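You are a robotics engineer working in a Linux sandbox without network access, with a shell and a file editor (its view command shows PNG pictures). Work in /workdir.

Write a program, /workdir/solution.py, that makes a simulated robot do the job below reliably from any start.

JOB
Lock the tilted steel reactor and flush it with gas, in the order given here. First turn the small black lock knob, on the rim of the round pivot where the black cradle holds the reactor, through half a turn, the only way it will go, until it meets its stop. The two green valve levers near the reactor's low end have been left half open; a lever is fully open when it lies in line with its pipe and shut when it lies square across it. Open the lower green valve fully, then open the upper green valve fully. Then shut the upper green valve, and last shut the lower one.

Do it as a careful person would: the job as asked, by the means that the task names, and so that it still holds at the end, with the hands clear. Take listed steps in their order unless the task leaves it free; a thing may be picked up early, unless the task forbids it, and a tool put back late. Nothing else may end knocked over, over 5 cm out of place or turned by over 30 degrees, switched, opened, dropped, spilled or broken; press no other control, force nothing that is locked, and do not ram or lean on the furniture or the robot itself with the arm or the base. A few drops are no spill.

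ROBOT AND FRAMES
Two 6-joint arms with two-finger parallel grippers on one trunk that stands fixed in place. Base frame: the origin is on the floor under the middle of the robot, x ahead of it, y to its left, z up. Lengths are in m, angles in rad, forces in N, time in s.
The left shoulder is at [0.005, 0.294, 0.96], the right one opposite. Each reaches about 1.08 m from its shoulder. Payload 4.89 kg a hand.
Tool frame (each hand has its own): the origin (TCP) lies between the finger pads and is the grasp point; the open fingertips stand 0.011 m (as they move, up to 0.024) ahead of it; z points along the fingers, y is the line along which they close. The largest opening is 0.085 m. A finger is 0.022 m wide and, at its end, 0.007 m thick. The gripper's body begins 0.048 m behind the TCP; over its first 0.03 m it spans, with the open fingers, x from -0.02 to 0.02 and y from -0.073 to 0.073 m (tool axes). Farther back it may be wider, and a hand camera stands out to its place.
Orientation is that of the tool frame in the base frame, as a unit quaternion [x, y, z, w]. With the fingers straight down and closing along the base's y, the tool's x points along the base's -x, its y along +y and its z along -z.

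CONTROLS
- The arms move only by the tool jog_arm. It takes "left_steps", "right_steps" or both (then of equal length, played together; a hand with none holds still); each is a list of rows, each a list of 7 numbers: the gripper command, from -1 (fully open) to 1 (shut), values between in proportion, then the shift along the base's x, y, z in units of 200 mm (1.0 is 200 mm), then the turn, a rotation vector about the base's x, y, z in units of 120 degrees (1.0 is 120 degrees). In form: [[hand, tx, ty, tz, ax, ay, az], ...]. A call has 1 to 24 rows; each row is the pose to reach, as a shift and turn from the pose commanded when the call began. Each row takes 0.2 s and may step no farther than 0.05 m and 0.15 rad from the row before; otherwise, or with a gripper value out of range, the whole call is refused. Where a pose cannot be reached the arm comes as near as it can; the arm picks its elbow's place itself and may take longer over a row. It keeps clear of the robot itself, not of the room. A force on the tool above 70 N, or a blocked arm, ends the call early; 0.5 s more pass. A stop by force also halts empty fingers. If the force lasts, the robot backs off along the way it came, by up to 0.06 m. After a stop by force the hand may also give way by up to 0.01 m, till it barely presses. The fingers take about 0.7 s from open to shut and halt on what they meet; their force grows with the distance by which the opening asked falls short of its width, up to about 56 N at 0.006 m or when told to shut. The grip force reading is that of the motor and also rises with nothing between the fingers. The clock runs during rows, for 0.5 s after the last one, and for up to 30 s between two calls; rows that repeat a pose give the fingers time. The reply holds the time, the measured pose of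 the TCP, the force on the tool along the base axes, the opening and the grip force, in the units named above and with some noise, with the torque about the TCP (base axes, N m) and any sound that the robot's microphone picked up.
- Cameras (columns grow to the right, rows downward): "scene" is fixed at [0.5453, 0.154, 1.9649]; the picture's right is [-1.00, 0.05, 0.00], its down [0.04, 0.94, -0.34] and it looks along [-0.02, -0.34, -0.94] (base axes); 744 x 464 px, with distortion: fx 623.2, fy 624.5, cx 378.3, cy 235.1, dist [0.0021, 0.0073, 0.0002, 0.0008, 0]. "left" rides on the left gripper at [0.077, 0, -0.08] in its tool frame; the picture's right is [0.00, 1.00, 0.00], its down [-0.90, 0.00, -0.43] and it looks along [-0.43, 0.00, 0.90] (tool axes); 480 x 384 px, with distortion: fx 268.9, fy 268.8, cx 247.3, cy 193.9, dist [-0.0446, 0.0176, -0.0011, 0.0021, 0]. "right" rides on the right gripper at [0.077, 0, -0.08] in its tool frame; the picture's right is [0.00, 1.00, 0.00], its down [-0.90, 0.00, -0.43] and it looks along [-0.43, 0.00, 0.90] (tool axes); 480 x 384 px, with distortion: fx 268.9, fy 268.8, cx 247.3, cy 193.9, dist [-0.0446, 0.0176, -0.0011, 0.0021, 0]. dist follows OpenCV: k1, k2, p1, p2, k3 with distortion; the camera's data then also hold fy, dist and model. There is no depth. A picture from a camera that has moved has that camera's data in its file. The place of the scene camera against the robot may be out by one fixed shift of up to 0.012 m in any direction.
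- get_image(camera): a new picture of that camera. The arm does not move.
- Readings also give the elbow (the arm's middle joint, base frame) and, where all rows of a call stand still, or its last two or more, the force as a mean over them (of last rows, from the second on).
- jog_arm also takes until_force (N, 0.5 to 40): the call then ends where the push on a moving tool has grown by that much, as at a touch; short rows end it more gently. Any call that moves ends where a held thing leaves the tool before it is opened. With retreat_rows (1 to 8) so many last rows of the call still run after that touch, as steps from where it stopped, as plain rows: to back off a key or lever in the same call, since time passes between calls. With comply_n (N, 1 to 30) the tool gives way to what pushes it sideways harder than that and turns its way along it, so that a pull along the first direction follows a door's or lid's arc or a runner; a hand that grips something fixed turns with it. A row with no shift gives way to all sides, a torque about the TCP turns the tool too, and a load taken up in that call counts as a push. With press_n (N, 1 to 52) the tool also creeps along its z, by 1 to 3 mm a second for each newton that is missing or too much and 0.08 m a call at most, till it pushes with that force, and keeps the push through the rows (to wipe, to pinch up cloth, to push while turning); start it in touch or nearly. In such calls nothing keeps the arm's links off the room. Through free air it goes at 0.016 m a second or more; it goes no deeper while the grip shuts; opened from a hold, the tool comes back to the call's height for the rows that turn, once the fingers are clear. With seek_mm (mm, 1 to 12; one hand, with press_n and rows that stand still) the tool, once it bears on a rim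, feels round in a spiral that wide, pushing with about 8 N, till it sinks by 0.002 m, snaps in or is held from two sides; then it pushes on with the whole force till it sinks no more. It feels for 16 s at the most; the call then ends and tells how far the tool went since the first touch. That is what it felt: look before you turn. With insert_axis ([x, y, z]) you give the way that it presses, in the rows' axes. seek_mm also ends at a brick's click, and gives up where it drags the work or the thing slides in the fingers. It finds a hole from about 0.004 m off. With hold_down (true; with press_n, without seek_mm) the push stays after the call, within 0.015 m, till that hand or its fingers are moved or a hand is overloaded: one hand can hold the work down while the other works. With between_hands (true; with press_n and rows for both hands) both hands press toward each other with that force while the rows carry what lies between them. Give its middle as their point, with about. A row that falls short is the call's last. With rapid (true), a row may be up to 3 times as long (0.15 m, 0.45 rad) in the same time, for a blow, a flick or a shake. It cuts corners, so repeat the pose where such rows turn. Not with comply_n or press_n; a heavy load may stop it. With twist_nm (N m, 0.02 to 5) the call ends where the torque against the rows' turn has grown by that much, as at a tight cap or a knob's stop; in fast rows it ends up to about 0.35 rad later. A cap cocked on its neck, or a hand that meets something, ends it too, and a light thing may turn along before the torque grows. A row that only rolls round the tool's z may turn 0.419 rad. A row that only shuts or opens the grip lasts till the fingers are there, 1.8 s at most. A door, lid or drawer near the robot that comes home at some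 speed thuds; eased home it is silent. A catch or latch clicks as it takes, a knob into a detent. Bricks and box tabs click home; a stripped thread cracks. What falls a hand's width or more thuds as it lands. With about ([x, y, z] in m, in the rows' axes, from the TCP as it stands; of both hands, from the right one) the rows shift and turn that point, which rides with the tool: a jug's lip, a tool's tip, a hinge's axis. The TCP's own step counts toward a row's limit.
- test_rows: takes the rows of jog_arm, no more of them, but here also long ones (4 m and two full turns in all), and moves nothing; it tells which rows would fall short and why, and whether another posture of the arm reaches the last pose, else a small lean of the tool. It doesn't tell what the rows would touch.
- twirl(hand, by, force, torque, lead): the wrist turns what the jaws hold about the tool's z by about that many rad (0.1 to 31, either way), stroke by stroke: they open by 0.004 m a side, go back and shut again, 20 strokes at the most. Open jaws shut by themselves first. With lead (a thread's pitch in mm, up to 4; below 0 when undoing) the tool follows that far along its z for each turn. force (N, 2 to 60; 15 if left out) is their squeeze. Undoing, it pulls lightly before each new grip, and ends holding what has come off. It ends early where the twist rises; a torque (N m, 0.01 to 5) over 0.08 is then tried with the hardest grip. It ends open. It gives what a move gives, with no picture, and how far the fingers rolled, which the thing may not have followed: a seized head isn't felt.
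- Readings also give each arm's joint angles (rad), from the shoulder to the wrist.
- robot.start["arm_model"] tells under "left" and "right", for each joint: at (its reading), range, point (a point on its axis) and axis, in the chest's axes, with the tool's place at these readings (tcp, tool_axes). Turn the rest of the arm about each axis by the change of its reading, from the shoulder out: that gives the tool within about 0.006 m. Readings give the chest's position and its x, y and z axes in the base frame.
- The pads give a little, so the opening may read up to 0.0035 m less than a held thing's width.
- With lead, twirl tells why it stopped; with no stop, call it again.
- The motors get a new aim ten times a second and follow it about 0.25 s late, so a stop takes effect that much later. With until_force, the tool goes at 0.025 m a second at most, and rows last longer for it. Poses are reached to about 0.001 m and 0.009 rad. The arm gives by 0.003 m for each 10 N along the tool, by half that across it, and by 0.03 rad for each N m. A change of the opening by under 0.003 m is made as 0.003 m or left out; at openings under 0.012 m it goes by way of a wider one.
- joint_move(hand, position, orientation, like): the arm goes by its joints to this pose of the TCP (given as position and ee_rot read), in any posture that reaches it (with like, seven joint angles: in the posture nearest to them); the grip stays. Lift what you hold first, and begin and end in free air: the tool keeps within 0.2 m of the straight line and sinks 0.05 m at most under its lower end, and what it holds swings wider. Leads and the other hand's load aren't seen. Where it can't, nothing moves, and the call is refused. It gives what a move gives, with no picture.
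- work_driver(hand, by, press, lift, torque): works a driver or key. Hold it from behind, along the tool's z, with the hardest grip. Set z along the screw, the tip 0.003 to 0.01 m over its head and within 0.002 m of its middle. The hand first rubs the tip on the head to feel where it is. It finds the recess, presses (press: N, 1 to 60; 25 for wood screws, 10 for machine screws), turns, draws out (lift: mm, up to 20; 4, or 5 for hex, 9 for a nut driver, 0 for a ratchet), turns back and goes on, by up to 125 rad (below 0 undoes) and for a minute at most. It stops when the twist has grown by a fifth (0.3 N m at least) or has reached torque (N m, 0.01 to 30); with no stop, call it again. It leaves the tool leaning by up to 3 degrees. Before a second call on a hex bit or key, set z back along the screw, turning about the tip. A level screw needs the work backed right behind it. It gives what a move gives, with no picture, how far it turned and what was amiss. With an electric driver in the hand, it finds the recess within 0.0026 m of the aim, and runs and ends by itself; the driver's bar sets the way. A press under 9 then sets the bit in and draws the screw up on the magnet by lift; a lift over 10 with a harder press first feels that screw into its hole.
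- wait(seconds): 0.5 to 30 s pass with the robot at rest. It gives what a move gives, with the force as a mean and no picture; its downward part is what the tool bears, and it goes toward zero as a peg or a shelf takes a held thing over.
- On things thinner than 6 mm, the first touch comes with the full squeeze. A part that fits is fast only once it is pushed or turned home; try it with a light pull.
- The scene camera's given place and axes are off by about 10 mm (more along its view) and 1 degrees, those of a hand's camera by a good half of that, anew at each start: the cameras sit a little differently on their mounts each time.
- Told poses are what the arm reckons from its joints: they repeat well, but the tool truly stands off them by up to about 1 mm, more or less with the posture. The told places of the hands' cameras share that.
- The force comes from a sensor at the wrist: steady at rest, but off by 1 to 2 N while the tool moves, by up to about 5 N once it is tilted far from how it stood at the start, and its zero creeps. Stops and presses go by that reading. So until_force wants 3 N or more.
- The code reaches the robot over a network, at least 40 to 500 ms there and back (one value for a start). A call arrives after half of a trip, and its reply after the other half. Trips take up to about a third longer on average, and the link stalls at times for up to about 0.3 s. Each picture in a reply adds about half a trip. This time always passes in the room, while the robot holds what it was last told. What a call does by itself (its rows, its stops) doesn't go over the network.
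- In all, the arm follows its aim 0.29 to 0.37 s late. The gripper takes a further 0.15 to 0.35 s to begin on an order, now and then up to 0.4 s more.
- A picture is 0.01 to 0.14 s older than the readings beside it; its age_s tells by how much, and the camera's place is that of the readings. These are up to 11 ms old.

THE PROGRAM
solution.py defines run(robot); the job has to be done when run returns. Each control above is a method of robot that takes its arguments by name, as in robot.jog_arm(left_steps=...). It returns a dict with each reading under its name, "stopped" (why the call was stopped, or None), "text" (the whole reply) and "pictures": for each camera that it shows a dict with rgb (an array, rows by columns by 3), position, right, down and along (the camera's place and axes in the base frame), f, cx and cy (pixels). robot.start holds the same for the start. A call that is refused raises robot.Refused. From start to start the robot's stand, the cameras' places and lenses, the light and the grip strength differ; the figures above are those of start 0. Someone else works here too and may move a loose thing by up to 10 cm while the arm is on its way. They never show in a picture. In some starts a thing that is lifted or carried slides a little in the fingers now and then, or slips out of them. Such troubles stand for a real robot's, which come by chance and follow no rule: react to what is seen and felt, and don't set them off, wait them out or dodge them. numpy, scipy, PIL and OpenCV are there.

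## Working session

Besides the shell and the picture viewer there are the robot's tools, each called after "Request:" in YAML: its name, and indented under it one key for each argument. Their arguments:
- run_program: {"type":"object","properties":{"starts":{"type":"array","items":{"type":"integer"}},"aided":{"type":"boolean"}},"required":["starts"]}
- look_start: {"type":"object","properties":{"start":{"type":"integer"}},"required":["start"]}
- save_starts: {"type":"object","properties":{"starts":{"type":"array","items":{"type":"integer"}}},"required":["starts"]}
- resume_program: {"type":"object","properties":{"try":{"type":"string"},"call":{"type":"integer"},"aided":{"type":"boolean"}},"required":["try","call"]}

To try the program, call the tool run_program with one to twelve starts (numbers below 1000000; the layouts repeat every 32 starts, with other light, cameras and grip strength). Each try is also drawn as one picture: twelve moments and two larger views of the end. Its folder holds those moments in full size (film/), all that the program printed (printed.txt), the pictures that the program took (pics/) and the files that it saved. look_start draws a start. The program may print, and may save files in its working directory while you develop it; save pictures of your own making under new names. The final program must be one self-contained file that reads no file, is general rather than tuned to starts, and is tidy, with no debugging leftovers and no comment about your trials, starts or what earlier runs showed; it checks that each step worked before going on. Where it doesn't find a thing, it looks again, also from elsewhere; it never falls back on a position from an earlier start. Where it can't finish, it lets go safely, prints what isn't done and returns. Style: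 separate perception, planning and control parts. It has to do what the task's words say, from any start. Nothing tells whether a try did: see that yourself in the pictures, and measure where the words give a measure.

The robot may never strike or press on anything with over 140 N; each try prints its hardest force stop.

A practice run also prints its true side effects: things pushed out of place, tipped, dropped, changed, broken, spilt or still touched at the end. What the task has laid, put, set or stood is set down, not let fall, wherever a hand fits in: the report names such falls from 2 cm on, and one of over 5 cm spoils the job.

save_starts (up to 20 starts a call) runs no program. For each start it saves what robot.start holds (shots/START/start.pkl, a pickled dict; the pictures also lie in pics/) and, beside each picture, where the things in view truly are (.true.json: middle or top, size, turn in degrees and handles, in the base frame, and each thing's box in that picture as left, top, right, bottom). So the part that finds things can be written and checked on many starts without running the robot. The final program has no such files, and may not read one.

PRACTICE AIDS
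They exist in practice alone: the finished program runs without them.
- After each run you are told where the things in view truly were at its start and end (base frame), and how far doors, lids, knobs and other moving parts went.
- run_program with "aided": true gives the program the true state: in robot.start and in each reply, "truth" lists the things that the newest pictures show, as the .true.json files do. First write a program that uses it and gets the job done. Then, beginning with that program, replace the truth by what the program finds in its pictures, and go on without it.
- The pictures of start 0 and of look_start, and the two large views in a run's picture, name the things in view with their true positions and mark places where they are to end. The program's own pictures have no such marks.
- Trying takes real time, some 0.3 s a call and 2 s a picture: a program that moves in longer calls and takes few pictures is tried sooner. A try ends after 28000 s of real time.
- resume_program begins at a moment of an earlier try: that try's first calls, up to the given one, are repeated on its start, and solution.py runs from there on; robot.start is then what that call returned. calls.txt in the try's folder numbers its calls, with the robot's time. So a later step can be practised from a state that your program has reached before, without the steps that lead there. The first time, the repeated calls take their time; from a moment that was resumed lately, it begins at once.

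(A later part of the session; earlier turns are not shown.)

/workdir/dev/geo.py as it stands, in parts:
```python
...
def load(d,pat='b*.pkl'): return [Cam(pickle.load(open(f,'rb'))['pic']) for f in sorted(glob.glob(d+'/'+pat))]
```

Request:
run_program:
  starts: [1016,2033,3058,4115,50420,60309,70742,81239,92600,345678,777777,900031]
  aided: false

```text
start 1016: the program ran to its end; ended at 364 s after 176 calls; force stops 0; side effects: none; picture: runs/015_start1016/film.png
truly, at the start (base frame, m): tilt lock knob middle [0.641, -0.086, 1.234], turned to 180.0 degrees (shut 0.0, open 180.0); lower green vent valve middle [0.709, 0.064, 1.117], turned to 45.0 degrees (shut 0.0, open 90.0); upper green gas valve middle [0.694, 0.006, 1.205], turned to 45.0 degrees (shut 0.0, open 90.0); white sensor tube middle [0.662, -0.049, 1.298]; cream water tube middle [0.629, 0.288, 1.261]; blue gas tube middle [0.681, 0.261, 1.418]; transmitter cable middle [0.69, -0.089, 1.288]; white water tube middle [0.68, 0.27, 1.269]; black sensor cable middle [0.668, -0.069, 1.165]; thin white tube middle [0.705, 0.195, 1.219]; white thermocouple wire middle [0.597, -0.139, 1.011]; black mains lead middle [0.74, 0.194, 1.225]; red mains switch middle [0.697, 0.369, 1.246], turned to 0.0 degrees (shut 0.0, open 90.0); grey data cable middle [0.722, 0.188, 1.15]; flow meter cable middle [0.684, -0.139, 1.055]
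truly, at the end (base frame, m): tilt lock knob middle [0.641, -0.086, 1.234], turned to -0.0 degrees (shut 0.0, open 180.0); lower green vent valve middle [0.712, 0.073, 1.116], turned to -0.0 degrees (shut 0.0, open 90.0); upper green gas valve middle [0.693, 0.002, 1.198], turned to -0.0 degrees (shut 0.0, open 90.0); grey data cable middle [0.723, 0.187, 1.15]; thin white tube middle [0.705, 0.195, 1.219]; black sensor cable middle [0.677, -0.062, 1.164]; cream water tube middle [0.629, 0.288, 1.261]; black mains lead middle [0.74, 0.194, 1.225]; white water tube middle [0.68, 0.27, 1.269]; blue vent tube middle [0.678, 0.176, 0.918]; white sensor tube middle [0.668, -0.05, 1.298]; white thermocouple wire middle [0.597, -0.139, 1.011]; white signal wire middle [0.713, 0.077, 0.897]; level pump cover middle [0.676, 0.373, 1.101], turned to 0.0 degrees (shut 0.0, open 100.0); flow meter cable middle [0.684, -0.137, 1.052]; transmitter cable middle [0.69, -0.089, 1.288]
truly, parts that move: tilt lock knob turns from 0 (shut) to 180 (open) degrees: 180 at the start, -0 to 180 on the way, -0 at the end; lower green vent valve turns from 0 (shut) to 90 (open) degrees: 45 at the start, -0 to 90 on the way, -0 at the end; upper green gas valve turns from 0 (shut) to 90 (open) degrees: 45 at the start, 0 to 90 on the way, -0 at the end; red mains switch turns from 0 (shut) to 90 (open) degrees: 0 at the start, 0 to 0 on the way, 0 at the end; carbon dioxide float slides from 0 (shut) to 75 (open) mm: -0 at the start, -0 to -0 on the way, -0 at the end; sampler ring pin slides from 0 (shut) to 14 (open) mm: -0 at the start, -0 to -0 on the way, -0 at the end; steel reactor turns from -4 (shut) to 8 (open) degrees: -2.9 at the start, -2.9 to -2.9 on the way, -2.9 at the end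; level pump cover turns from 0 (shut) to 100 (open) degrees: 0 at the start, 0 to 0 on the way, 0 at the end
Done: find the valves and the lock knob.
Done: lock the reactor.
Done: open the lower green valve.
Done: open the upper green valve.
Done: let the gas flow.
Done: shut the upper green valve.
Done: shut the lower green valve.

start 2033: the program ran to its end; ended at 343 s after 176 calls; force stops 0; side effects: none; picture: runs/015_start2033/film.png
truly, at the start (base frame, m): tilt lock knob middle [0.641, -0.086, 1.234], turned to 180.0 degrees (shut 0.0, open 180.0); lower green vent valve middle [0.709, 0.064, 1.117], turned to 45.0 degrees (shut 0.0, open 90.0); upper green gas valve middle [0.694, 0.006, 1.205], turned to 45.0 degrees (shut 0.0, open 90.0); white sensor tube middle [0.662, -0.049, 1.298]; cream water tube middle [0.629, 0.288, 1.261]; blue gas tube middle [0.681, 0.261, 1.418]; transmitter cable middle [0.69, -0.089, 1.288]; white water tube middle [0.68, 0.27, 1.269]; black sensor cable middle [0.668, -0.069, 1.165]; thin white tube middle [0.705, 0.195, 1.219]; white thermocouple wire middle [0.597, -0.139, 1.011]; black mains lead middle [0.74, 0.194, 1.225]; grey data cable middle [0.722, 0.187, 1.15]; flow meter cable middle [0.684, -0.139, 1.055]
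truly, at the end (base frame, m): tilt lock knob middle [0.641, -0.086, 1.234], turned to -0.0 degrees (shut 0.0, open 180.0); lower green vent valve middle [0.712, 0.073, 1.116], turned to -0.0 degrees (shut 0.0, open 90.0); upper green gas valve middle [0.693, 0.002, 1.198], turned to 0.2 degrees (shut 0.0, open 90.0); grey data cable middle [0.723, 0.187, 1.15]; thin white tube middle [0.705, 0.195, 1.219]; black sensor cable middle [0.677, -0.062, 1.164]; cream water tube middle [0.629, 0.288, 1.261]; black mains lead middle [0.74, 0.194, 1.225]; white water tube middle [0.68, 0.27, 1.269]; blue vent tube middle [0.678, 0.176, 0.918]; white sensor tube middle [0.667, -0.05, 1.298]; white thermocouple wire middle [0.597, -0.139, 1.011]; white signal wire middle [0.713, 0.076, 0.897]; transmitter cable middle [0.69, -0.09, 1.288]; flow meter cable middle [0.683, -0.138, 1.052]; black manifold cable middle [0.717, 0.094, 0.861]
truly, parts that move: tilt lock knob turns from 0 (shut) to 180 (open) degrees: 180 at the start, -0 to 180 on the way, -0 at the end; lower green vent valve turns from 0 (shut) to 90 (open) degrees: 45 at the start, -0 to 90 on the way, -0 at the end; upper green gas valve turns from 0 (shut) to 90 (open) degrees: 45 at the start, 0.1 to 90 on the way, 0.2 at the end; carbon dioxide float slides from 0 (shut) to 75 (open) mm: -0 at the start, -0 to -0 on the way, -0 at the end; red mains switch turns from 0 (shut) to 90 (open) degrees: 0 at the start, 0 to 0 on the way, 0 at the end; level pump cover turns from 0 (shut) to 100 (open) degrees: 0 at the start, 0 to 0 on the way, 0 at the end; sampler ring pin slides from 0 (shut) to 14 (open) mm: -0 at the start, -0 to -0 on the way, -0 at the end; steel reactor turns from -4 (shut) to 8 (open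) degrees: -2.9 at the start, -2.9 to -2.9 on the way, -2.9 at the end
Done: find the valves and the lock knob.
Done: lock the reactor.
Done: open the lower green valve.
Done: open the upper green valve.
Done: let the gas flow.
Done: shut the upper green valve.
Done: shut the lower green valve.

start 3058: the program ran to its end; ended at 428 s after 190 calls; force stops 0; side effects: none; picture: runs/015_start3058/film.png
truly, at the start (base frame, m): tilt lock knob middle [0.641, -0.086, 1.234], turned to 180.0 degrees (shut 0.0, open 180.0); lower green vent valve middle [0.709, 0.064, 1.117], turned to 45.0 degrees (shut 0.0, open 90.0); upper green gas valve middle [0.694, 0.006, 1.205], turned to 45.0 degrees (shut 0.0, open 90.0); cream water tube middle [0.629, 0.288, 1.261]; white sensor tube middle [0.662, -0.049, 1.298]; transmitter cable middle [0.69, -0.089, 1.288]; blue gas tube middle [0.681, 0.261, 1.418]; white water tube middle [0.68, 0.27, 1.269]; black sensor cable middle [0.668, -0.069, 1.165]; thin white tube middle [0.705, 0.195, 1.219]; black mains lead middle [0.74, 0.194, 1.225]; white thermocouple wire middle [0.597, -0.139, 1.011]; grey data cable middle [0.722, 0.187, 1.15]; flow meter cable middle [0.684, -0.139, 1.055]
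truly, at the end (base frame, m): tilt lock knob middle [0.641, -0.086, 1.234], turned to 0.0 degrees (shut 0.0, open 180.0); lower green vent valve middle [0.712, 0.073, 1.116], turned to 0.0 degrees (shut 0.0, open 90.0); upper green gas valve middle [0.693, 0.002, 1.198], turned to -0.0 degrees (shut 0.0, open 90.0); grey data cable middle [0.722, 0.187, 1.15]; thin white tube middle [0.705, 0.195, 1.219]; black sensor cable middle [0.677, -0.062, 1.164]; cream water tube middle [0.629, 0.288, 1.261]; black mains lead middle [0.74, 0.194, 1.225]; white water tube middle [0.68, 0.27, 1.269]; blue vent tube middle [0.678, 0.176, 0.918]; white sensor tube middle [0.668, -0.05, 1.298]; white thermocouple wire middle [0.597, -0.139, 1.011]; white signal wire middle [0.713, 0.076, 0.897]; flow meter cable middle [0.683, -0.138, 1.052]; transmitter cable middle [0.69, -0.089, 1.288]; black manifold cable middle [0.717, 0.094, 0.861]
truly, parts that move: tilt lock knob turns from 0 (shut) to 180 (open) degrees: 180 at the start, -0 to 180 on the way, 0 at the end; lower green vent valve turns from 0 (shut) to 90 (open) degrees: 45 at the start, 0 to 90 on the way, 0 at the end; upper green gas valve turns from 0 (shut) to 90 (open) degrees: 45 at the start, -0 to 90 on the way, -0 at the end; carbon dioxide float slides from 0 (shut) to 75 (open) mm: -0 at the start, -0 to -0 on the way, -0 at the end; red mains switch turns from 0 (shut) to 90 (open) degrees: 0 at the start, 0 to 0 on the way, 0 at the end; sampler ring pin slides from 0 (shut) to 14 (open) mm: -0 at the start, -0 to -0 on the way, -0 at the end; steel reactor turns from -4 (shut) to 8 (open) degrees: -2.9 at the start, -2.9 to -2.9 on the way, -2.9 at the end; red vent line lever turns from 0 (shut) to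 80 (open) degrees: 0 at the start, 0 to 0 on the way, 0 at the end
Done: find the valves and the lock knob.
Done: lock the reactor.
Done: open the lower green valve.
Done: open the upper green valve.
Done: let the gas flow.
Done: shut the upper green valve.
Done: shut the lower green valve.

start 4115: the program ran to its end; ended at 350 s after 176 calls; force stops 0; side effects: none; picture: runs/015_start4115/film.png
truly, at the start (base frame, m): tilt lock knob middle [0.641, -0.086, 1.234], turned to 180.0 degrees (shut 0.0, open 180.0); lower green vent valve middle [0.709, 0.064, 1.117], turned to 45.0 degrees (shut 0.0, open 90.0); upper green gas valve middle [0.694, 0.006, 1.205], turned to 45.0 degrees (shut 0.0, open 90.0); cream water tube middle [0.629, 0.288, 1.261]; white sensor tube middle [0.662, -0.049, 1.298]; blue gas tube middle [0.681, 0.261, 1.418]; white water tube middle [0.68, 0.27, 1.269]; transmitter cable middle [0.69, -0.089, 1.288]; thin white tube middle [0.705, 0.195, 1.219]; black sensor cable middle [0.668, -0.069, 1.165]; black mains lead middle [0.74, 0.194, 1.225]; grey data cable middle [0.722, 0.188, 1.15]; white thermocouple wire middle [0.597, -0.139, 1.011]
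truly, at the end (base frame, m): tilt lock knob middle [0.641, -0.086, 1.234], turned to -0.0 degrees (shut 0.0, open 180.0); lower green vent valve middle [0.712, 0.073, 1.116], turned to -0.0 degrees (shut 0.0, open 90.0); upper green gas valve middle [0.693, 0.002, 1.198], turned to -0.0 degrees (shut 0.0, open 90.0); grey data cable middle [0.723, 0.187, 1.15]; thin white tube middle [0.705, 0.195, 1.219]; black sensor cable middle [0.675, -0.061, 1.164]; cream water tube middle [0.629, 0.288, 1.261]; black mains lead middle [0.74, 0.194, 1.225]; white water tube middle [0.68, 0.27, 1.269]; blue vent tube middle [0.678, 0.176, 0.918]; white sensor tube middle [0.665, -0.05, 1.298]; white thermocouple wire middle [0.597, -0.139, 1.011]; white signal wire middle [0.713, 0.077, 0.897]; level pump cover middle [0.676, 0.373, 1.101], turned to 0.0 degrees (shut 0.0, open 100.0); level pump rotor middle [0.685, 0.372, 1.1], turned to 0.0 degrees (shut 0.0, open 360.0); flow meter cable middle [0.684, -0.138, 1.052]
truly, parts that move: tilt lock knob turns from 0 (shut) to 180 (open) degrees: 180 at the start, -0 to 180 on the way, -0 at the end; lower green vent valve turns from 0 (shut) to 90 (open) degrees: 45 at the start, -0 to 90 on the way, -0 at the end; upper green gas valve turns from 0 (shut) to 90 (open) degrees: 45 at the start, -0 to 90 on the way, -0 at the end; carbon dioxide float slides from 0 (shut) to 75 (open) mm: -0 at the start, -0 to -0 on the way, -0 at the end; red mains switch turns from 0 (shut) to 90 (open) degrees: 0 at the start, 0 to 0 on the way, 0 at the end; sampler ring pin slides from 0 (shut) to 14 (open) mm: -0 at the start, -0 to -0 on the way, -0 at the end; steel reactor turns from -4 (shut) to 8 (open) degrees: -2.9 at the start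, -2.9 to -2.9 on the way, -2.9 at the end; level pump switch turns from -12 (shut) to 12 (open) degrees: -12 at the start, -12 to -12 on the way, -12 at the end
Done: find the valves and the lock knob.
Done: lock the reactor.
Done: open the lower green valve.
Done: open the upper green valve.
Done: let the gas flow.
Done: shut the upper green valve.
Done: shut the lower green valve.

start 50420: the program ran to its end; ended at 444 s after 203 calls; force stops 0; side effects: none; picture: runs/015_start50420/film.png
truly, at the start (base frame, m): tilt lock knob middle [0.641, -0.086, 1.234], turned to 180.0 degrees (shut 0.0, open 180.0); lower green vent valve middle [0.709, 0.064, 1.117], turned to 45.0 degrees (shut 0.0, open 90.0); upper green gas valve middle [0.694, 0.006, 1.205], turned to 45.0 degrees (shut 0.0, open 90.0); white sensor tube middle [0.662, -0.049, 1.298]; transmitter cable middle [0.69, -0.089, 1.288]; cream water tube middle [0.629, 0.288, 1.261]; black sensor cable middle [0.668, -0.069, 1.165]; blue gas tube middle [0.681, 0.261, 1.418]; white water tube middle [0.68, 0.27, 1.269]; thin white tube middle [0.705, 0.195, 1.219]; white thermocouple wire middle [0.597, -0.139, 1.011]; short white tube middle [0.659, 0.428, 1.444]; black mains lead middle [0.74, 0.194, 1.225]; flow meter cable middle [0.684, -0.139, 1.055]; grey data cable middle [0.722, 0.187, 1.15]; white pump hose middle [0.612, 0.532, 1.311]
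truly, at the end (base frame, m): tilt lock knob middle [0.641, -0.086, 1.234], turned to -0.0 degrees (shut 0.0, open 180.0); lower green vent valve middle [0.712, 0.073, 1.116], turned to -0.0 degrees (shut 0.0, open 90.0); upper green gas valve middle [0.693, 0.002, 1.198], turned to -0.0 degrees (shut 0.0, open 90.0); grey data cable middle [0.723, 0.187, 1.15]; thin white tube middle [0.705, 0.195, 1.219]; black sensor cable middle [0.677, -0.062, 1.164]; cream water tube middle [0.629, 0.288, 1.261]; black mains lead middle [0.74, 0.194, 1.225]; white water tube middle [0.68, 0.27, 1.269]; blue vent tube middle [0.678, 0.176, 0.918]; white sensor tube middle [0.668, -0.05, 1.298]; white thermocouple wire middle [0.597, -0.139, 1.011]; level pump cover middle [0.676, 0.372, 1.101], turned to 0.0 degrees (shut 0.0, open 100.0); white signal wire middle [0.713, 0.076, 0.897]; transmitter cable middle [0.69, -0.09, 1.288]; flow meter cable middle [0.685, -0.137, 1.053]
truly, parts that move: tilt lock knob turns from 0 (shut) to 180 (open) degrees: 180 at the start, -0 to 180 on the way, -0 at the end; lower green vent valve turns from 0 (shut) to 90 (open) degrees: 45 at the start, -0 to 90 on the way, -0 at the end; upper green gas valve turns from 0 (shut) to 90 (open) degrees: 45 at the start, -0 to 90 on the way, -0 at the end; carbon dioxide float slides from 0 (shut) to 75 (open) mm: -0 at the start, -0 to -0 on the way, -0 at the end; red mains switch turns from 0 (shut) to 90 (open) degrees: 0 at the start, 0 to 0 on the way, 0 at the end; sampler ring pin slides from 0 (shut) to 14 (open) mm: -0 at the start, -0 to -0 on the way, -0 at the end; steel reactor turns from -4 (shut) to 8 (open) degrees: -2.9 at the start, -2.9 to -2.9 on the way, -2.9 at the end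; level pump cover turns from 0 (shut) to 100 (open) degrees: 0 at the start, 0 to 0 on the way, 0 at the end
Done: find the valves and the lock knob.
Done: lock the reactor.
Done: open the lower green valve.
Done: open the upper green valve.
Done: let the gas flow.
Done: shut the upper green valve.
Done: shut the lower green valve.

start 60309: the program ran to its end; ended at 320 s after 162 calls; force stops 0; side effects: none; picture: runs/015_start60309/film.png
truly, at the start (base frame, m): tilt lock knob middle [0.641, -0.086, 1.234], turned to 180.0 degrees (shut 0.0, open 180.0); lower green vent valve middle [0.709, 0.064, 1.117], turned to 45.0 degrees (shut 0.0, open 90.0); upper green gas valve middle [0.694, 0.006, 1.205], turned to 45.0 degrees (shut 0.0, open 90.0); cream water tube middle [0.629, 0.288, 1.261]; white sensor tube middle [0.662, -0.049, 1.298]; blue gas tube middle [0.681, 0.261, 1.418]; white water tube middle [0.68, 0.27, 1.269]; transmitter cable middle [0.69, -0.089, 1.288]; thin white tube middle [0.705, 0.195, 1.219]; black sensor cable middle [0.668, -0.069, 1.165]; carbon dioxide float middle [0.699, 0.342, 1.415], slid to -0.0 (shut 0.0, open 0.075); short white tube middle [0.659, 0.428, 1.444]; red mains switch middle [0.697, 0.369, 1.246], turned to 0.0 degrees (shut 0.0, open 90.0); carbon dioxide regulator knob middle [0.696, 0.4, 1.412], turned to 0.0 degrees (shut 0.0, open 270.0); black mains lead middle [0.74, 0.194, 1.225]; grey data cable middle [0.722, 0.188, 1.15]
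truly, at the end (base frame, m): tilt lock knob middle [0.641, -0.086, 1.234], turned to -0.0 degrees (shut 0.0, open 180.0); lower green vent valve middle [0.712, 0.073, 1.116], turned to -0.0 degrees (shut 0.0, open 90.0); upper green gas valve middle [0.693, 0.002, 1.198], turned to -0.0 degrees (shut 0.0, open 90.0); grey data cable middle [0.723, 0.187, 1.15]; thin white tube middle [0.705, 0.195, 1.219]; black sensor cable middle [0.677, -0.062, 1.164]; cream water tube middle [0.629, 0.288, 1.261]; black mains lead middle [0.74, 0.194, 1.225]; white water tube middle [0.68, 0.27, 1.269]; blue vent tube middle [0.678, 0.176, 0.918]; white sensor tube middle [0.667, -0.05, 1.298]; white thermocouple wire middle [0.597, -0.139, 1.011]; white signal wire middle [0.713, 0.077, 0.897]; level pump cover middle [0.676, 0.373, 1.101], turned to 0.0 degrees (shut 0.0, open 100.0); level pump rotor middle [0.685, 0.372, 1.1], turned to 0.0 degrees (shut 0.0, open 360.0); flow meter cable middle [0.684, -0.137, 1.052]
truly, parts that move: tilt lock knob turns from 0 (shut) to 180 (open) degrees: 180 at the start, -0 to 180 on the way, -0 at the end; lower green vent valve turns from 0 (shut) to 90 (open) degrees: 45 at the start, 0 to 90 on the way, -0 at the end; upper green gas valve turns from 0 (shut) to 90 (open) degrees: 45 at the start, -0 to 90 on the way, -0 at the end; carbon dioxide float slides from 0 (shut) to 75 (open) mm: -0 at the start, -0 to -0 on the way, -0 at the end; red mains switch turns from 0 (shut) to 90 (open) degrees: 0 at the start, 0 to 0 on the way, 0 at the end; carbon dioxide regulator knob turns from 0 (shut) to 270 (open) degrees: 0 at the start, 0 to 0 on the way, 0 at the end; air float slides from 0 (shut) to 75 (open) mm: -0 at the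 start, -0 to -0 on the way, -0 at the end; level pump switch turns from -12 (shut) to 12 (open) degrees: -12 at the start, -12 to -12 on the way, -12 at the end
Done: find the valves and the lock knob.
Done: lock the reactor.
Done: open the lower green valve.
Done: open the upper green valve.
Done: let the gas flow.
Done: shut the upper green valve.
Done: shut the lower green valve.

start 70742: the program ran to its end; ended at 392 s after 176 calls; force stops 0; side effects: none; picture: runs/015_start70742/film.png
truly, at the start (base frame, m): tilt lock knob middle [0.641, -0.086, 1.234], turned to 180.0 degrees (shut 0.0, open 180.0); lower green vent valve middle [0.709, 0.064, 1.117], turned to 45.0 degrees (shut 0.0, open 90.0); upper green gas valve middle [0.694, 0.006, 1.205], turned to 45.0 degrees (shut 0.0, open 90.0); white sensor tube middle [0.662, -0.049, 1.298]; cream water tube middle [0.629, 0.288, 1.261]; transmitter cable middle [0.69, -0.089, 1.288]; blue gas tube middle [0.681, 0.261, 1.418]; white water tube middle [0.68, 0.27, 1.269]; black sensor cable middle [0.668, -0.069, 1.165]; thin white tube middle [0.705, 0.195, 1.219]; white thermocouple wire middle [0.597, -0.139, 1.011]; black mains lead middle [0.74, 0.194, 1.225]; flow meter cable middle [0.684, -0.139, 1.055]; grey data cable middle [0.722, 0.188, 1.15]
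truly, at the end (base frame, m): tilt lock knob middle [0.641, -0.086, 1.234], turned to -0.0 degrees (shut 0.0, open 180.0); lower green vent valve middle [0.712, 0.073, 1.116], turned to 0.1 degrees (shut 0.0, open 90.0); upper green gas valve middle [0.693, 0.002, 1.198], turned to -0.0 degrees (shut 0.0, open 90.0); grey data cable middle [0.723, 0.187, 1.15]; thin white tube middle [0.705, 0.195, 1.219]; black sensor cable middle [0.677, -0.062, 1.164]; cream water tube middle [0.629, 0.288, 1.261]; black mains lead middle [0.74, 0.194, 1.225]; white water tube middle [0.68, 0.27, 1.269]; blue vent tube middle [0.678, 0.176, 0.918]; white sensor tube middle [0.668, -0.05, 1.298]; white thermocouple wire middle [0.597, -0.139, 1.011]; level pump cover middle [0.676, 0.373, 1.101], turned to 0.0 degrees (shut 0.0, open 100.0); white signal wire middle [0.713, 0.077, 0.897]; transmitter cable middle [0.69, -0.089, 1.288]; flow meter cable middle [0.683, -0.138, 1.052]
truly, parts that move: tilt lock knob turns from 0 (shut) to 180 (open) degrees: 180 at the start, -0 to 180 on the way, -0 at the end; lower green vent valve turns from 0 (shut) to 90 (open) degrees: 45 at the start, 0 to 90 on the way, 0.1 at the end; upper green gas valve turns from 0 (shut) to 90 (open) degrees: 45 at the start, 0 to 90 on the way, -0 at the end; carbon dioxide float slides from 0 (shut) to 75 (open) mm: -0 at the start, -0 to -0 on the way, -0 at the end; red mains switch turns from 0 (shut) to 90 (open) degrees: 0 at the start, 0 to 0 on the way, 0 at the end; sampler ring pin slides from 0 (shut) to 14 (open) mm: -0 at the start, -0 to -0 on the way, -0 at the end; steel reactor turns from -4 (shut) to 8 (open) degrees: -2.9 at the start, -2.9 to -2.9 on the way, -2.9 at the end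; level pump cover turns from 0 (shut) to 100 (open) degrees: 0 at the start, 0 to 0 on the way, 0 at the end
Done: find the valves and the lock knob.
Done: lock the reactor.
Done: open the lower green valve.
Done: open the upper green valve.
Done: let the gas flow.
Done: shut the upper green valve.
Done: shut the lower green valve.

start 81239: the program ran to its end; ended at 312 s after 162 calls; force stops 0; side effects: none; picture: runs/015_start81239/film.png
truly, at the start (base frame, m): tilt lock knob middle [0.641, -0.086, 1.234], turned to 180.0 degrees (shut 0.0, open 180.0); lower green vent valve middle [0.709, 0.064, 1.117], turned to 45.0 degrees (shut 0.0, open 90.0); upper green gas valve middle [0.694, 0.006, 1.205], turned to 45.0 degrees (shut 0.0, open 90.0); white sensor tube middle [0.662, -0.049, 1.298]; cream water tube middle [0.629, 0.288, 1.261]; transmitter cable middle [0.69, -0.089, 1.288]; blue gas tube middle [0.681, 0.261, 1.418]; white water tube middle [0.68, 0.27, 1.269]; black sensor cable middle [0.668, -0.069, 1.165]; thin white tube middle [0.705, 0.195, 1.219]; black mains lead middle [0.74, 0.194, 1.225]; grey data cable middle [0.722, 0.187, 1.15]; red mains switch middle [0.697, 0.369, 1.246], turned to 0.0 degrees (shut 0.0, open 90.0); white thermocouple wire middle [0.597, -0.139, 1.011]
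truly, at the end (base frame, m): tilt lock knob middle [0.641, -0.086, 1.234], turned to -0.0 degrees (shut 0.0, open 180.0); lower green vent valve middle [0.712, 0.073, 1.116], turned to -0.0 degrees (shut 0.0, open 90.0); upper green gas valve middle [0.693, 0.002, 1.198], turned to -0.0 degrees (shut 0.0, open 90.0); grey data cable middle [0.723, 0.187, 1.15]; thin white tube middle [0.706, 0.195, 1.219]; black sensor cable middle [0.677, -0.062, 1.164]; cream water tube middle [0.629, 0.288, 1.261]; black mains lead middle [0.74, 0.194, 1.225]; white water tube middle [0.68, 0.27, 1.269]; blue vent tube middle [0.678, 0.176, 0.918]; white sensor tube middle [0.668, -0.05, 1.298]; white thermocouple wire middle [0.597, -0.139, 1.011]; level pump cover middle [0.676, 0.372, 1.101], turned to 0.0 degrees (shut 0.0, open 100.0); white signal wire middle [0.713, 0.076, 0.897]; level pump rotor middle [0.685, 0.372, 1.1], turned to 0.0 degrees (shut 0.0, open 360.0); flow meter cable middle [0.683, -0.138, 1.052]
truly, parts that move: tilt lock knob turns from 0 (shut) to 180 (open) degrees: 180 at the start, -0 to 180 on the way, -0 at the end; lower green vent valve turns from 0 (shut) to 90 (open) degrees: 45 at the start, 0 to 90 on the way, -0 at the end; upper green gas valve turns from 0 (shut) to 90 (open) degrees: 45 at the start, -0 to 90 on the way, -0 at the end; red mains switch turns from 0 (shut) to 90 (open) degrees: 0 at the start, 0 to 0 on the way, 0 at the end; level pump cover turns from 0 (shut) to 100 (open) degrees: 0 at the start, 0 to 0 on the way, 0 at the end; carbon dioxide float slides from 0 (shut) to 75 (open) mm: -0 at the start, -0 to -0 on the way, -0 at the end; sampler ring pin slides from 0 (shut) to 14 (open) mm: -0 at the start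, -0 to -0 on the way, -0 at the end; steel reactor turns from -4 (shut) to 8 (open) degrees: -2.9 at the start, -2.9 to -2.9 on the way, -2.9 at the end
Done: find the valves and the lock knob.
Done: lock the reactor.
Done: open the lower green valve.
Done: open the upper green valve.
Done: let the gas flow.
Done: shut the upper green valve.
Done: shut the lower green valve.

start 92600: the program ran to its end; ended at 418 s after 176 calls; force stops 0; side effects: none; picture: runs/015_start92600/film.png
truly, at the start (base frame, m): tilt lock knob middle [0.641, -0.086, 1.234], turned to 180.0 degrees (shut 0.0, open 180.0); lower green vent valve middle [0.709, 0.064, 1.117], turned to 45.0 degrees (shut 0.0, open 90.0); upper green gas valve middle [0.694, 0.006, 1.205], turned to 45.0 degrees (shut 0.0, open 90.0); cream water tube middle [0.629, 0.288, 1.261]; blue gas tube middle [0.681, 0.261, 1.418]; white sensor tube middle [0.662, -0.049, 1.298]; transmitter cable middle [0.69, -0.089, 1.288]; white water tube middle [0.68, 0.27, 1.269]; black sensor cable middle [0.668, -0.069, 1.165]; thin white tube middle [0.705, 0.195, 1.219]; black mains lead middle [0.74, 0.194, 1.225]; white thermocouple wire middle [0.597, -0.139, 1.011]; short white tube middle [0.659, 0.428, 1.444]; red mains switch middle [0.697, 0.369, 1.246], turned to 0.0 degrees (shut 0.0, open 90.0); grey data cable middle [0.722, 0.187, 1.15]; flow meter cable middle [0.684, -0.139, 1.055]
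truly, at the end (base frame, m): tilt lock knob middle [0.641, -0.086, 1.234], turned to -0.0 degrees (shut 0.0, open 180.0); lower green vent valve middle [0.712, 0.073, 1.116], turned to -0.0 degrees (shut 0.0, open 90.0); upper green gas valve middle [0.693, 0.002, 1.198], turned to 0.0 degrees (shut 0.0, open 90.0); grey data cable middle [0.723, 0.187, 1.15]; thin white tube middle [0.706, 0.195, 1.219]; black sensor cable middle [0.677, -0.062, 1.164]; cream water tube middle [0.629, 0.288, 1.261]; black mains lead middle [0.74, 0.194, 1.225]; white water tube middle [0.68, 0.27, 1.269]; blue vent tube middle [0.678, 0.176, 0.918]; white sensor tube middle [0.668, -0.05, 1.298]; white thermocouple wire middle [0.597, -0.139, 1.011]; level pump cover middle [0.676, 0.372, 1.101], turned to 0.0 degrees (shut 0.0, open 100.0); white signal wire middle [0.713, 0.076, 0.897]; level pump rotor middle [0.685, 0.372, 1.1], turned to 0.0 degrees (shut 0.0, open 360.0); transmitter cable middle [0.69, -0.09, 1.288]
truly, parts that move: tilt lock knob turns from 0 (shut) to 180 (open) degrees: 180 at the start, -0 to 180 on the way, -0 at the end; lower green vent valve turns from 0 (shut) to 90 (open) degrees: 45 at the start, -0 to 89.9 on the way, -0 at the end; upper green gas valve turns from 0 (shut) to 90 (open) degrees: 45 at the start, 0 to 90 on the way, 0 at the end; red mains switch turns from 0 (shut) to 90 (open) degrees: 0 at the start, 0 to 0 on the way, 0 at the end; level pump cover turns from 0 (shut) to 100 (open) degrees: 0 at the start, 0 to 0 on the way, 0 at the end; carbon dioxide float slides from 0 (shut) to 75 (open) mm: -0 at the start, -0 to -0 on the way, -0 at the end; sampler ring pin slides from 0 (shut) to 14 (open) mm: -0 at the start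, -0 to -0 on the way, -0 at the end; steel reactor turns from -4 (shut) to 8 (open) degrees: -2.9 at the start, -2.9 to -2.9 on the way, -2.9 at the end
Done: find the valves and the lock knob.
Done: lock the reactor.
Done: open the lower green valve.
Done: open the upper green valve.
Done: let the gas flow.
Done: shut the upper green valve.
Done: shut the lower green valve.

start 345678: the program ran to its end; ended at 378 s after 178 calls; force stops 0; side effects: none; picture: runs/015_start345678/film.png
truly, at the start (base frame, m): tilt lock knob middle [0.641, -0.086, 1.234], turned to 180.0 degrees (shut 0.0, open 180.0); lower green vent valve middle [0.709, 0.064, 1.117], turned to 45.0 degrees (shut 0.0, open 90.0); upper green gas valve middle [0.694, 0.006, 1.205], turned to 45.0 degrees (shut 0.0, open 90.0); cream water tube middle [0.629, 0.288, 1.261]; white sensor tube middle [0.662, -0.049, 1.298]; blue gas tube middle [0.681, 0.261, 1.418]; white water tube middle [0.68, 0.27, 1.269]; transmitter cable middle [0.69, -0.089, 1.288]; thin white tube middle [0.705, 0.195, 1.219]; black sensor cable middle [0.668, -0.069, 1.165]; carbon dioxide float middle [0.699, 0.342, 1.415], slid to -0.0 (shut 0.0, open 0.075); black mains lead middle [0.74, 0.194, 1.225]; grey data cable middle [0.722, 0.187, 1.15]; red mains switch middle [0.697, 0.369, 1.246], turned to 0.0 degrees (shut 0.0, open 90.0); white thermocouple wire middle [0.597, -0.139, 1.011]; short white tube middle [0.659, 0.428, 1.444]
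truly, at the end (base frame, m): tilt lock knob middle [0.641, -0.086, 1.234], turned to -0.0 degrees (shut 0.0, open 180.0); lower green vent valve middle [0.712, 0.072, 1.116], turned to -0.0 degrees (shut 0.0, open 90.0); upper green gas valve middle [0.693, 0.002, 1.198], turned to 0.0 degrees (shut 0.0, open 90.0); grey data cable middle [0.723, 0.187, 1.15]; thin white tube middle [0.706, 0.195, 1.219]; black sensor cable middle [0.677, -0.062, 1.164]; cream water tube middle [0.629, 0.288, 1.261]; black mains lead middle [0.74, 0.194, 1.225]; white water tube middle [0.68, 0.27, 1.269]; blue vent tube middle [0.678, 0.176, 0.918]; white sensor tube middle [0.667, -0.05, 1.298]; white thermocouple wire middle [0.597, -0.139, 1.011]; level pump cover middle [0.676, 0.372, 1.101], turned to 0.0 degrees (shut 0.0, open 100.0); white signal wire middle [0.713, 0.076, 0.897]; transmitter cable middle [0.69, -0.089, 1.288]; flow meter cable middle [0.683, -0.138, 1.052]
truly, parts that move: tilt lock knob turns from 0 (shut) to 180 (open) degrees: 180 at the start, -0 to 180 on the way, -0 at the end; lower green vent valve turns from 0 (shut) to 90 (open) degrees: 45 at the start, -0 to 90 on the way, -0 at the end; upper green gas valve turns from 0 (shut) to 90 (open) degrees: 45 at the start, 0 to 89.6 on the way, 0 at the end; carbon dioxide float slides from 0 (shut) to 75 (open) mm: -0 at the start, -0 to -0 on the way, -0 at the end; red mains switch turns from 0 (shut) to 90 (open) degrees: 0 at the start, 0 to 0 on the way, 0 at the end; carbon dioxide regulator knob turns from 0 (shut) to 270 (open) degrees: 0 at the start, 0 to 0 on the way, 0 at the end; sampler ring pin slides from 0 (shut) to 14 (open) mm: -0 at the start, -0 to -0 on the way, -0 at the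 end; steel reactor turns from -4 (shut) to 8 (open) degrees: -2.9 at the start, -2.9 to -2.9 on the way, -2.9 at the end
Done: find the valves and the lock knob.
Done: lock the reactor.
Done: open the lower green valve.
Done: open the upper green valve.
Done: let the gas flow.
Done: shut the upper green valve.
Done: shut the lower green valve.

start 777777: the program ran to its end; ended at 302 s after 148 calls; force stops 0; side effects: none; picture: runs/015_start777777/film.png
truly, at the start (base frame, m): tilt lock knob middle [0.641, -0.086, 1.234], turned to 180.0 degrees (shut 0.0, open 180.0); lower green vent valve middle [0.709, 0.064, 1.117], turned to 45.0 degrees (shut 0.0, open 90.0); upper green gas valve middle [0.694, 0.006, 1.205], turned to 45.0 degrees (shut 0.0, open 90.0); cream water tube middle [0.629, 0.288, 1.261]; blue gas tube middle [0.681, 0.261, 1.418]; white sensor tube middle [0.662, -0.049, 1.298]; white water tube middle [0.68, 0.27, 1.269]; transmitter cable middle [0.69, -0.089, 1.288]; thin white tube middle [0.705, 0.195, 1.219]; black sensor cable middle [0.668, -0.069, 1.165]; black mains lead middle [0.74, 0.194, 1.225]; red mains switch middle [0.697, 0.369, 1.246], turned to 0.0 degrees (shut 0.0, open 90.0); grey data cable middle [0.722, 0.188, 1.15]
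truly, at the end (base frame, m): tilt lock knob middle [0.641, -0.086, 1.234], turned to -0.0 degrees (shut 0.0, open 180.0); lower green vent valve middle [0.712, 0.073, 1.116], turned to -0.0 degrees (shut 0.0, open 90.0); upper green gas valve middle [0.693, 0.002, 1.198], turned to -0.0 degrees (shut 0.0, open 90.0); grey data cable middle [0.723, 0.187, 1.15]; thin white tube middle [0.705, 0.195, 1.219]; black sensor cable middle [0.677, -0.062, 1.164]; cream water tube middle [0.629, 0.288, 1.261]; black mains lead middle [0.74, 0.194, 1.225]; white water tube middle [0.68, 0.27, 1.269]; blue vent tube middle [0.678, 0.176, 0.918]; white sensor tube middle [0.668, -0.05, 1.298]; white thermocouple wire middle [0.597, -0.139, 1.011]; level pump cover middle [0.676, 0.373, 1.101], turned to 0.0 degrees (shut 0.0, open 100.0); white signal wire middle [0.713, 0.076, 0.897]; level pump rotor middle [0.685, 0.372, 1.1], turned to 0.0 degrees (shut 0.0, open 360.0); flow meter cable middle [0.683, -0.138, 1.052]
truly, parts that move: tilt lock knob turns from 0 (shut) to 180 (open) degrees: 180 at the start, -0 to 180 on the way, -0 at the end; lower green vent valve turns from 0 (shut) to 90 (open) degrees: 45 at the start, -0 to 88.8 on the way, -0 at the end; upper green gas valve turns from 0 (shut) to 90 (open) degrees: 45 at the start, -0 to 90 on the way, -0 at the end; red mains switch turns from 0 (shut) to 90 (open) degrees: 0 at the start, 0 to 0 on the way, 0 at the end; carbon dioxide float slides from 0 (shut) to 75 (open) mm: -0 at the start, -0 to -0 on the way, -0 at the end; sampler ring pin slides from 0 (shut) to 14 (open) mm: -0 at the start, -0 to -0 on the way, -0 at the end; steel reactor turns from -4 (shut) to 8 (open) degrees: -2.9 at the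 start, -2.9 to -2.9 on the way, -2.9 at the end; level pump switch turns from -12 (shut) to 12 (open) degrees: -12 at the start, -12 to -12 on the way, -12 at the end
Done: find the valves and the lock knob.
Done: lock the reactor.
Done: open the lower green valve.
Done: open the upper green valve.
Done: let the gas flow.
Done: shut the upper green valve.
Done: shut the lower green valve.

start 900031: the program ran to its end; ended at 395 s after 176 calls; force stops 0; side effects: none; picture: runs/015_start900031/film.png
truly, at the start (base frame, m): tilt lock knob middle [0.641, -0.086, 1.234], turned to 180.0 degrees (shut 0.0, open 180.0); lower green vent valve middle [0.709, 0.064, 1.117], turned to 45.0 degrees (shut 0.0, open 90.0); upper green gas valve middle [0.694, 0.006, 1.205], turned to 45.0 degrees (shut 0.0, open 90.0); white sensor tube middle [0.662, -0.049, 1.298]; cream water tube middle [0.629, 0.288, 1.261]; transmitter cable middle [0.69, -0.089, 1.288]; blue gas tube middle [0.681, 0.261, 1.418]; white water tube middle [0.68, 0.27, 1.269]; black sensor cable middle [0.668, -0.069, 1.165]; thin white tube middle [0.705, 0.195, 1.219]; black mains lead middle [0.74, 0.194, 1.225]; white thermocouple wire middle [0.597, -0.139, 1.011]; grey data cable middle [0.722, 0.187, 1.15]; flow meter cable middle [0.684, -0.139, 1.055]
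truly, at the end (base frame, m): tilt lock knob middle [0.641, -0.086, 1.234], turned to -0.0 degrees (shut 0.0, open 180.0); lower green vent valve middle [0.712, 0.072, 1.116], turned to 0.1 degrees (shut 0.0, open 90.0); upper green gas valve middle [0.693, 0.002, 1.198], turned to -0.0 degrees (shut 0.0, open 90.0); grey data cable middle [0.723, 0.187, 1.15]; thin white tube middle [0.705, 0.195, 1.219]; black sensor cable middle [0.677, -0.062, 1.164]; cream water tube middle [0.629, 0.288, 1.261]; black mains lead middle [0.74, 0.194, 1.225]; white water tube middle [0.68, 0.27, 1.269]; blue vent tube middle [0.678, 0.176, 0.918]; white sensor tube middle [0.668, -0.05, 1.298]; white thermocouple wire middle [0.597, -0.139, 1.011]; white signal wire middle [0.713, 0.076, 0.897]; flow meter cable middle [0.683, -0.138, 1.052]; transmitter cable middle [0.69, -0.089, 1.288]; black manifold cable middle [0.717, 0.094, 0.861]
truly, parts that move: tilt lock knob turns from 0 (shut) to 180 (open) degrees: 180 at the start, -0 to 180 on the way, -0 at the end; lower green vent valve turns from 0 (shut) to 90 (open) degrees: 45 at the start, 0 to 90 on the way, 0.1 at the end; upper green gas valve turns from 0 (shut) to 90 (open) degrees: 45 at the start, 0 to 90 on the way, -0 at the end; carbon dioxide float slides from 0 (shut) to 75 (open) mm: -0 at the start, -0 to -0 on the way, -0 at the end; red mains switch turns from 0 (shut) to 90 (open) degrees: 0 at the start, 0 to 0 on the way, 0 at the end; sampler ring pin slides from 0 (shut) to 14 (open) mm: -0 at the start, -0 to -0 on the way, -0 at the end; steel reactor turns from -4 (shut) to 8 (open) degrees: -2.9 at the start, -2.9 to -2.9 on the way, -2.9 at the end; level pump cover turns from 0 (shut) to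 100 (open) degrees: 0 at the start, 0 to 0 on the way, 0 at the end
Done: find the valves and the lock knob.
Done: lock the reactor.
Done: open the lower green valve.
Done: open the upper green valve.
Done: let the gas flow.
Done: shut the upper green valve.
Done: shut the lower green valve.
```

```bash
cd /workdir && head -3 runs/015_start50420/calls.txt | cut -c1-200; grep -n -i -E "stop|until|twist" runs/015_start50420/calls.txt | cut -c1-170 | head -40; echo; grep -n -i -E "stop|twist" runs/015_start777777/calls.txt | cut -c1-170; ls runs/015_start50420
```

```text
1 2.9 s jog_arm
2 8.2 s joint_move
3 9.6 s jog_arm

calls.txt
film
film.png
pics
printed.txt
solution.py
```

```bash
cd /workdir && for s in $(seq 0 15); do python3 - <<E
import json,glob
for f in glob.glob('shots/$s/pics/*scene.true.json'):
    d=json.load(open(f)); d=d if isinstance(d,list) else d.get('things',d)
    print($s,[t.get('middle') for t in d if 'knob' in t['name'] and 'lock' in t['name']],end='; ')
E
done
```

```text
0 [None]; 1 [None]; 2 [None]; 3 [None]; 4 [None]; 5 [None]; 6 [None]; 7 [None]; 8 [None]; 9 [None]; 10 [None]; 11 [None]; 12 [None]; 13 [None]; 14 [None]; 15 [None]; 
```

```bash
cd /workdir && awk '{printf "%s:%s%s ", $1,$2,substr($4,1,1)}' runs/015_start50420/calls.txt | fold -w 220; echo; echo; head -c 600 shots/9/pics/*scene.true.json; for s in 9 10 12 14; do grep -o '"tilt lock knob".\{0,120\}' <(tr -d ' \n' < shots/$s/pics/000_scene.true.json | sed 's/tiltlockknob/tilt lock knob/'); done
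```

```text
1:2.9j 2:8.2j 3:9.6j 4:9.9g 5:11.8j 6:12.1g 7:14.0j 8:14.3g 9:16.7j 10:16.9g 11:20.9j 12:21.1g 13:24.1j 14:24.4g 15:29.7j 16:31.9j 17:32.2g 18:34.5j 19:34.8g 20:38.8j 21:39.1g 22:41.6j 23:41.9g 24:47.9j 25:48.2g 26:51.5j
 27:51.8g 28:55.1j 29:55.4g 30:59.5j 31:59.8g 32:63.2j 33:63.4g 34:67.0j 35:67.2g 36:70.7j 37:72.8j 38:74.0j 39:77.8j 40:79.9j 41:83.1j 42:87.5j 43:89.5j 44:91.5j 45:94.3j 46:94.5g 47:98.0j 48:98.2g 49:101.6j 50:101.9g 5
1:105.8j 52:107.4j 53:108.6j 54:112.2j 55:114.4j 56:118.4j 57:120.3j 58:122.3j 59:126.1j 60:126.4g 61:129.7j 62:130.0g 63:133.3j 64:133.6g 65:137.6j 66:139.1j 67:140.3j 68:143.9j 69:146.3j 70:150.3j 71:152.2j 72:154.2j 7
3:158.0j 74:158.3g 75:161.6j 76:161.9g 77:165.2j 78:165.5g 79:169.4j 80:171.0j 81:172.2j 82:175.8j 83:178.0j 84:181.9j 85:183.9j 86:185.9j 87:189.7j 88:190.0g 89:193.3j 90:193.6g 91:197.0j 92:197.3g 93:201.3j 94:202.9j 9
5:204.0j 96:207.6j 97:209.9j 98:213.9j 99:215.9j 100:217.9j 101:221.7j 102:221.9g 103:225.3j 104:225.6g 105:228.9j 106:229.2g 107:233.2j 108:234.8j 109:235.9j 110:239.5j 111:241.7j 112:245.7j 113:247.7j 114:249.6j 115:25
3.4j 116:253.7g 117:257.0j 118:257.3g 119:260.7j 120:261.0g 121:264.3j 122:264.6g 123:266.9j 124:267.2g 125:270.0j 126:272.0j 127:273.6j 128:277.1j 129:279.1j 130:281.9j 131:287.1j 132:289.1j 133:291.5j 134:294.5j 135:29
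4.8g 136:297.1j 137:297.4g 138:299.7j 139:300.0g 140:302.3j 141:302.6g 142:305.8j 143:307.3j 144:308.9j 145:312.5j 146:314.7j 147:317.6j 148:322.8j 149:325.6j 150:328.0j 151:329.8j 152:330.1g 153:332.4j 154:332.7g 155:33
6.7w 156:338.8j 157:339.1g 158:341.4j 159:341.7g 160:343.6j 161:345.2j 162:346.8j 163:350.4j 164:352.6j 165:358.3j 166:360.7j 167:363.6j 168:366.0j 169:369.2j 170:369.4g 171:371.8j 172:372.1g 173:376.2j 174:377.8j 175:37
9.4j 176:383.0j 177:385.2j 178:386.5j 179:391.3j 180:393.3j 181:395.6j 182:399.2j 183:399.5g 184:401.8j 185:402.1g 186:404.4j 187:404.7g 188:407.0j 189:407.3g 190:411.2j 191:412.8j 192:414.4j 193:418.0j 194:420.1j 195:42
5.0j 196:431.4j 197:434.3j 198:436.6j 199:439.0j 200:439.3g 201:441.6j 202:442.0g 203:443.8j 

{"time_s": 0.0, "things": [{"name": "tilt lock knob", "centre": [0.641, -0.136, 1.234], "handles": [[0.638, -0.135, 1.234]], "moves": "turns", "axis": [-0.97, 0.26, 0.0], "pivot": [0.659, -0.141, 1.234], "now": 180.0, "shut_open": [0.0, 180.0], "box": [285, 198, 311, 224]}, {"name": "lower green vent valve", "centre": [0.709, 0.014, 1.117], "handles": [[0.708, 0.011, 1.13]], "moves": "turns", "axis": [0.97, -0.26, 0.0], "pivot": [0.735, 0.01, 1.106], "now": 45.0, "shut_open": [0.0, 90.0], "box": [260, 328, 278, 348]}, {"name": "upper green gas valve", "centre": [0.694, -0.044, 1.205], "handles"tilt lock knob","centre":[0.641,-0.136,1.234],"handles":[[0.638,-0.135,1.234]],"moves":"turns","axis":[-0.97,0.26,0.0],"pivot":[0.659,-
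"tilt lock knob","centre":[0.591,-0.086,1.234],"handles":[[0.588,-0.085,1.234]],"moves":"turns","axis":[-0.97,0.26,0.0],"pivot":[0.609,-
"tilt lock knob","centre":[0.641,-0.136,1.234],"handles":[[0.638,-0.135,1.234]],"moves":"turns","axis":[-0.97,0.26,0.0],"pivot":[0.659,-
"tilt lock knob","centre":[0.641,-0.086,1.234],"handles":[[0.638,-0.085,1.234]],"moves":"turns","axis":[-0.97,0.26,0.0],"pivot":[0.659,-
```

```bash
cd /workdir && cp dev/main.py dev/main_v1.py && cat dev/main.py dev/hook.py > solution.py
```

```text
(no output)
```

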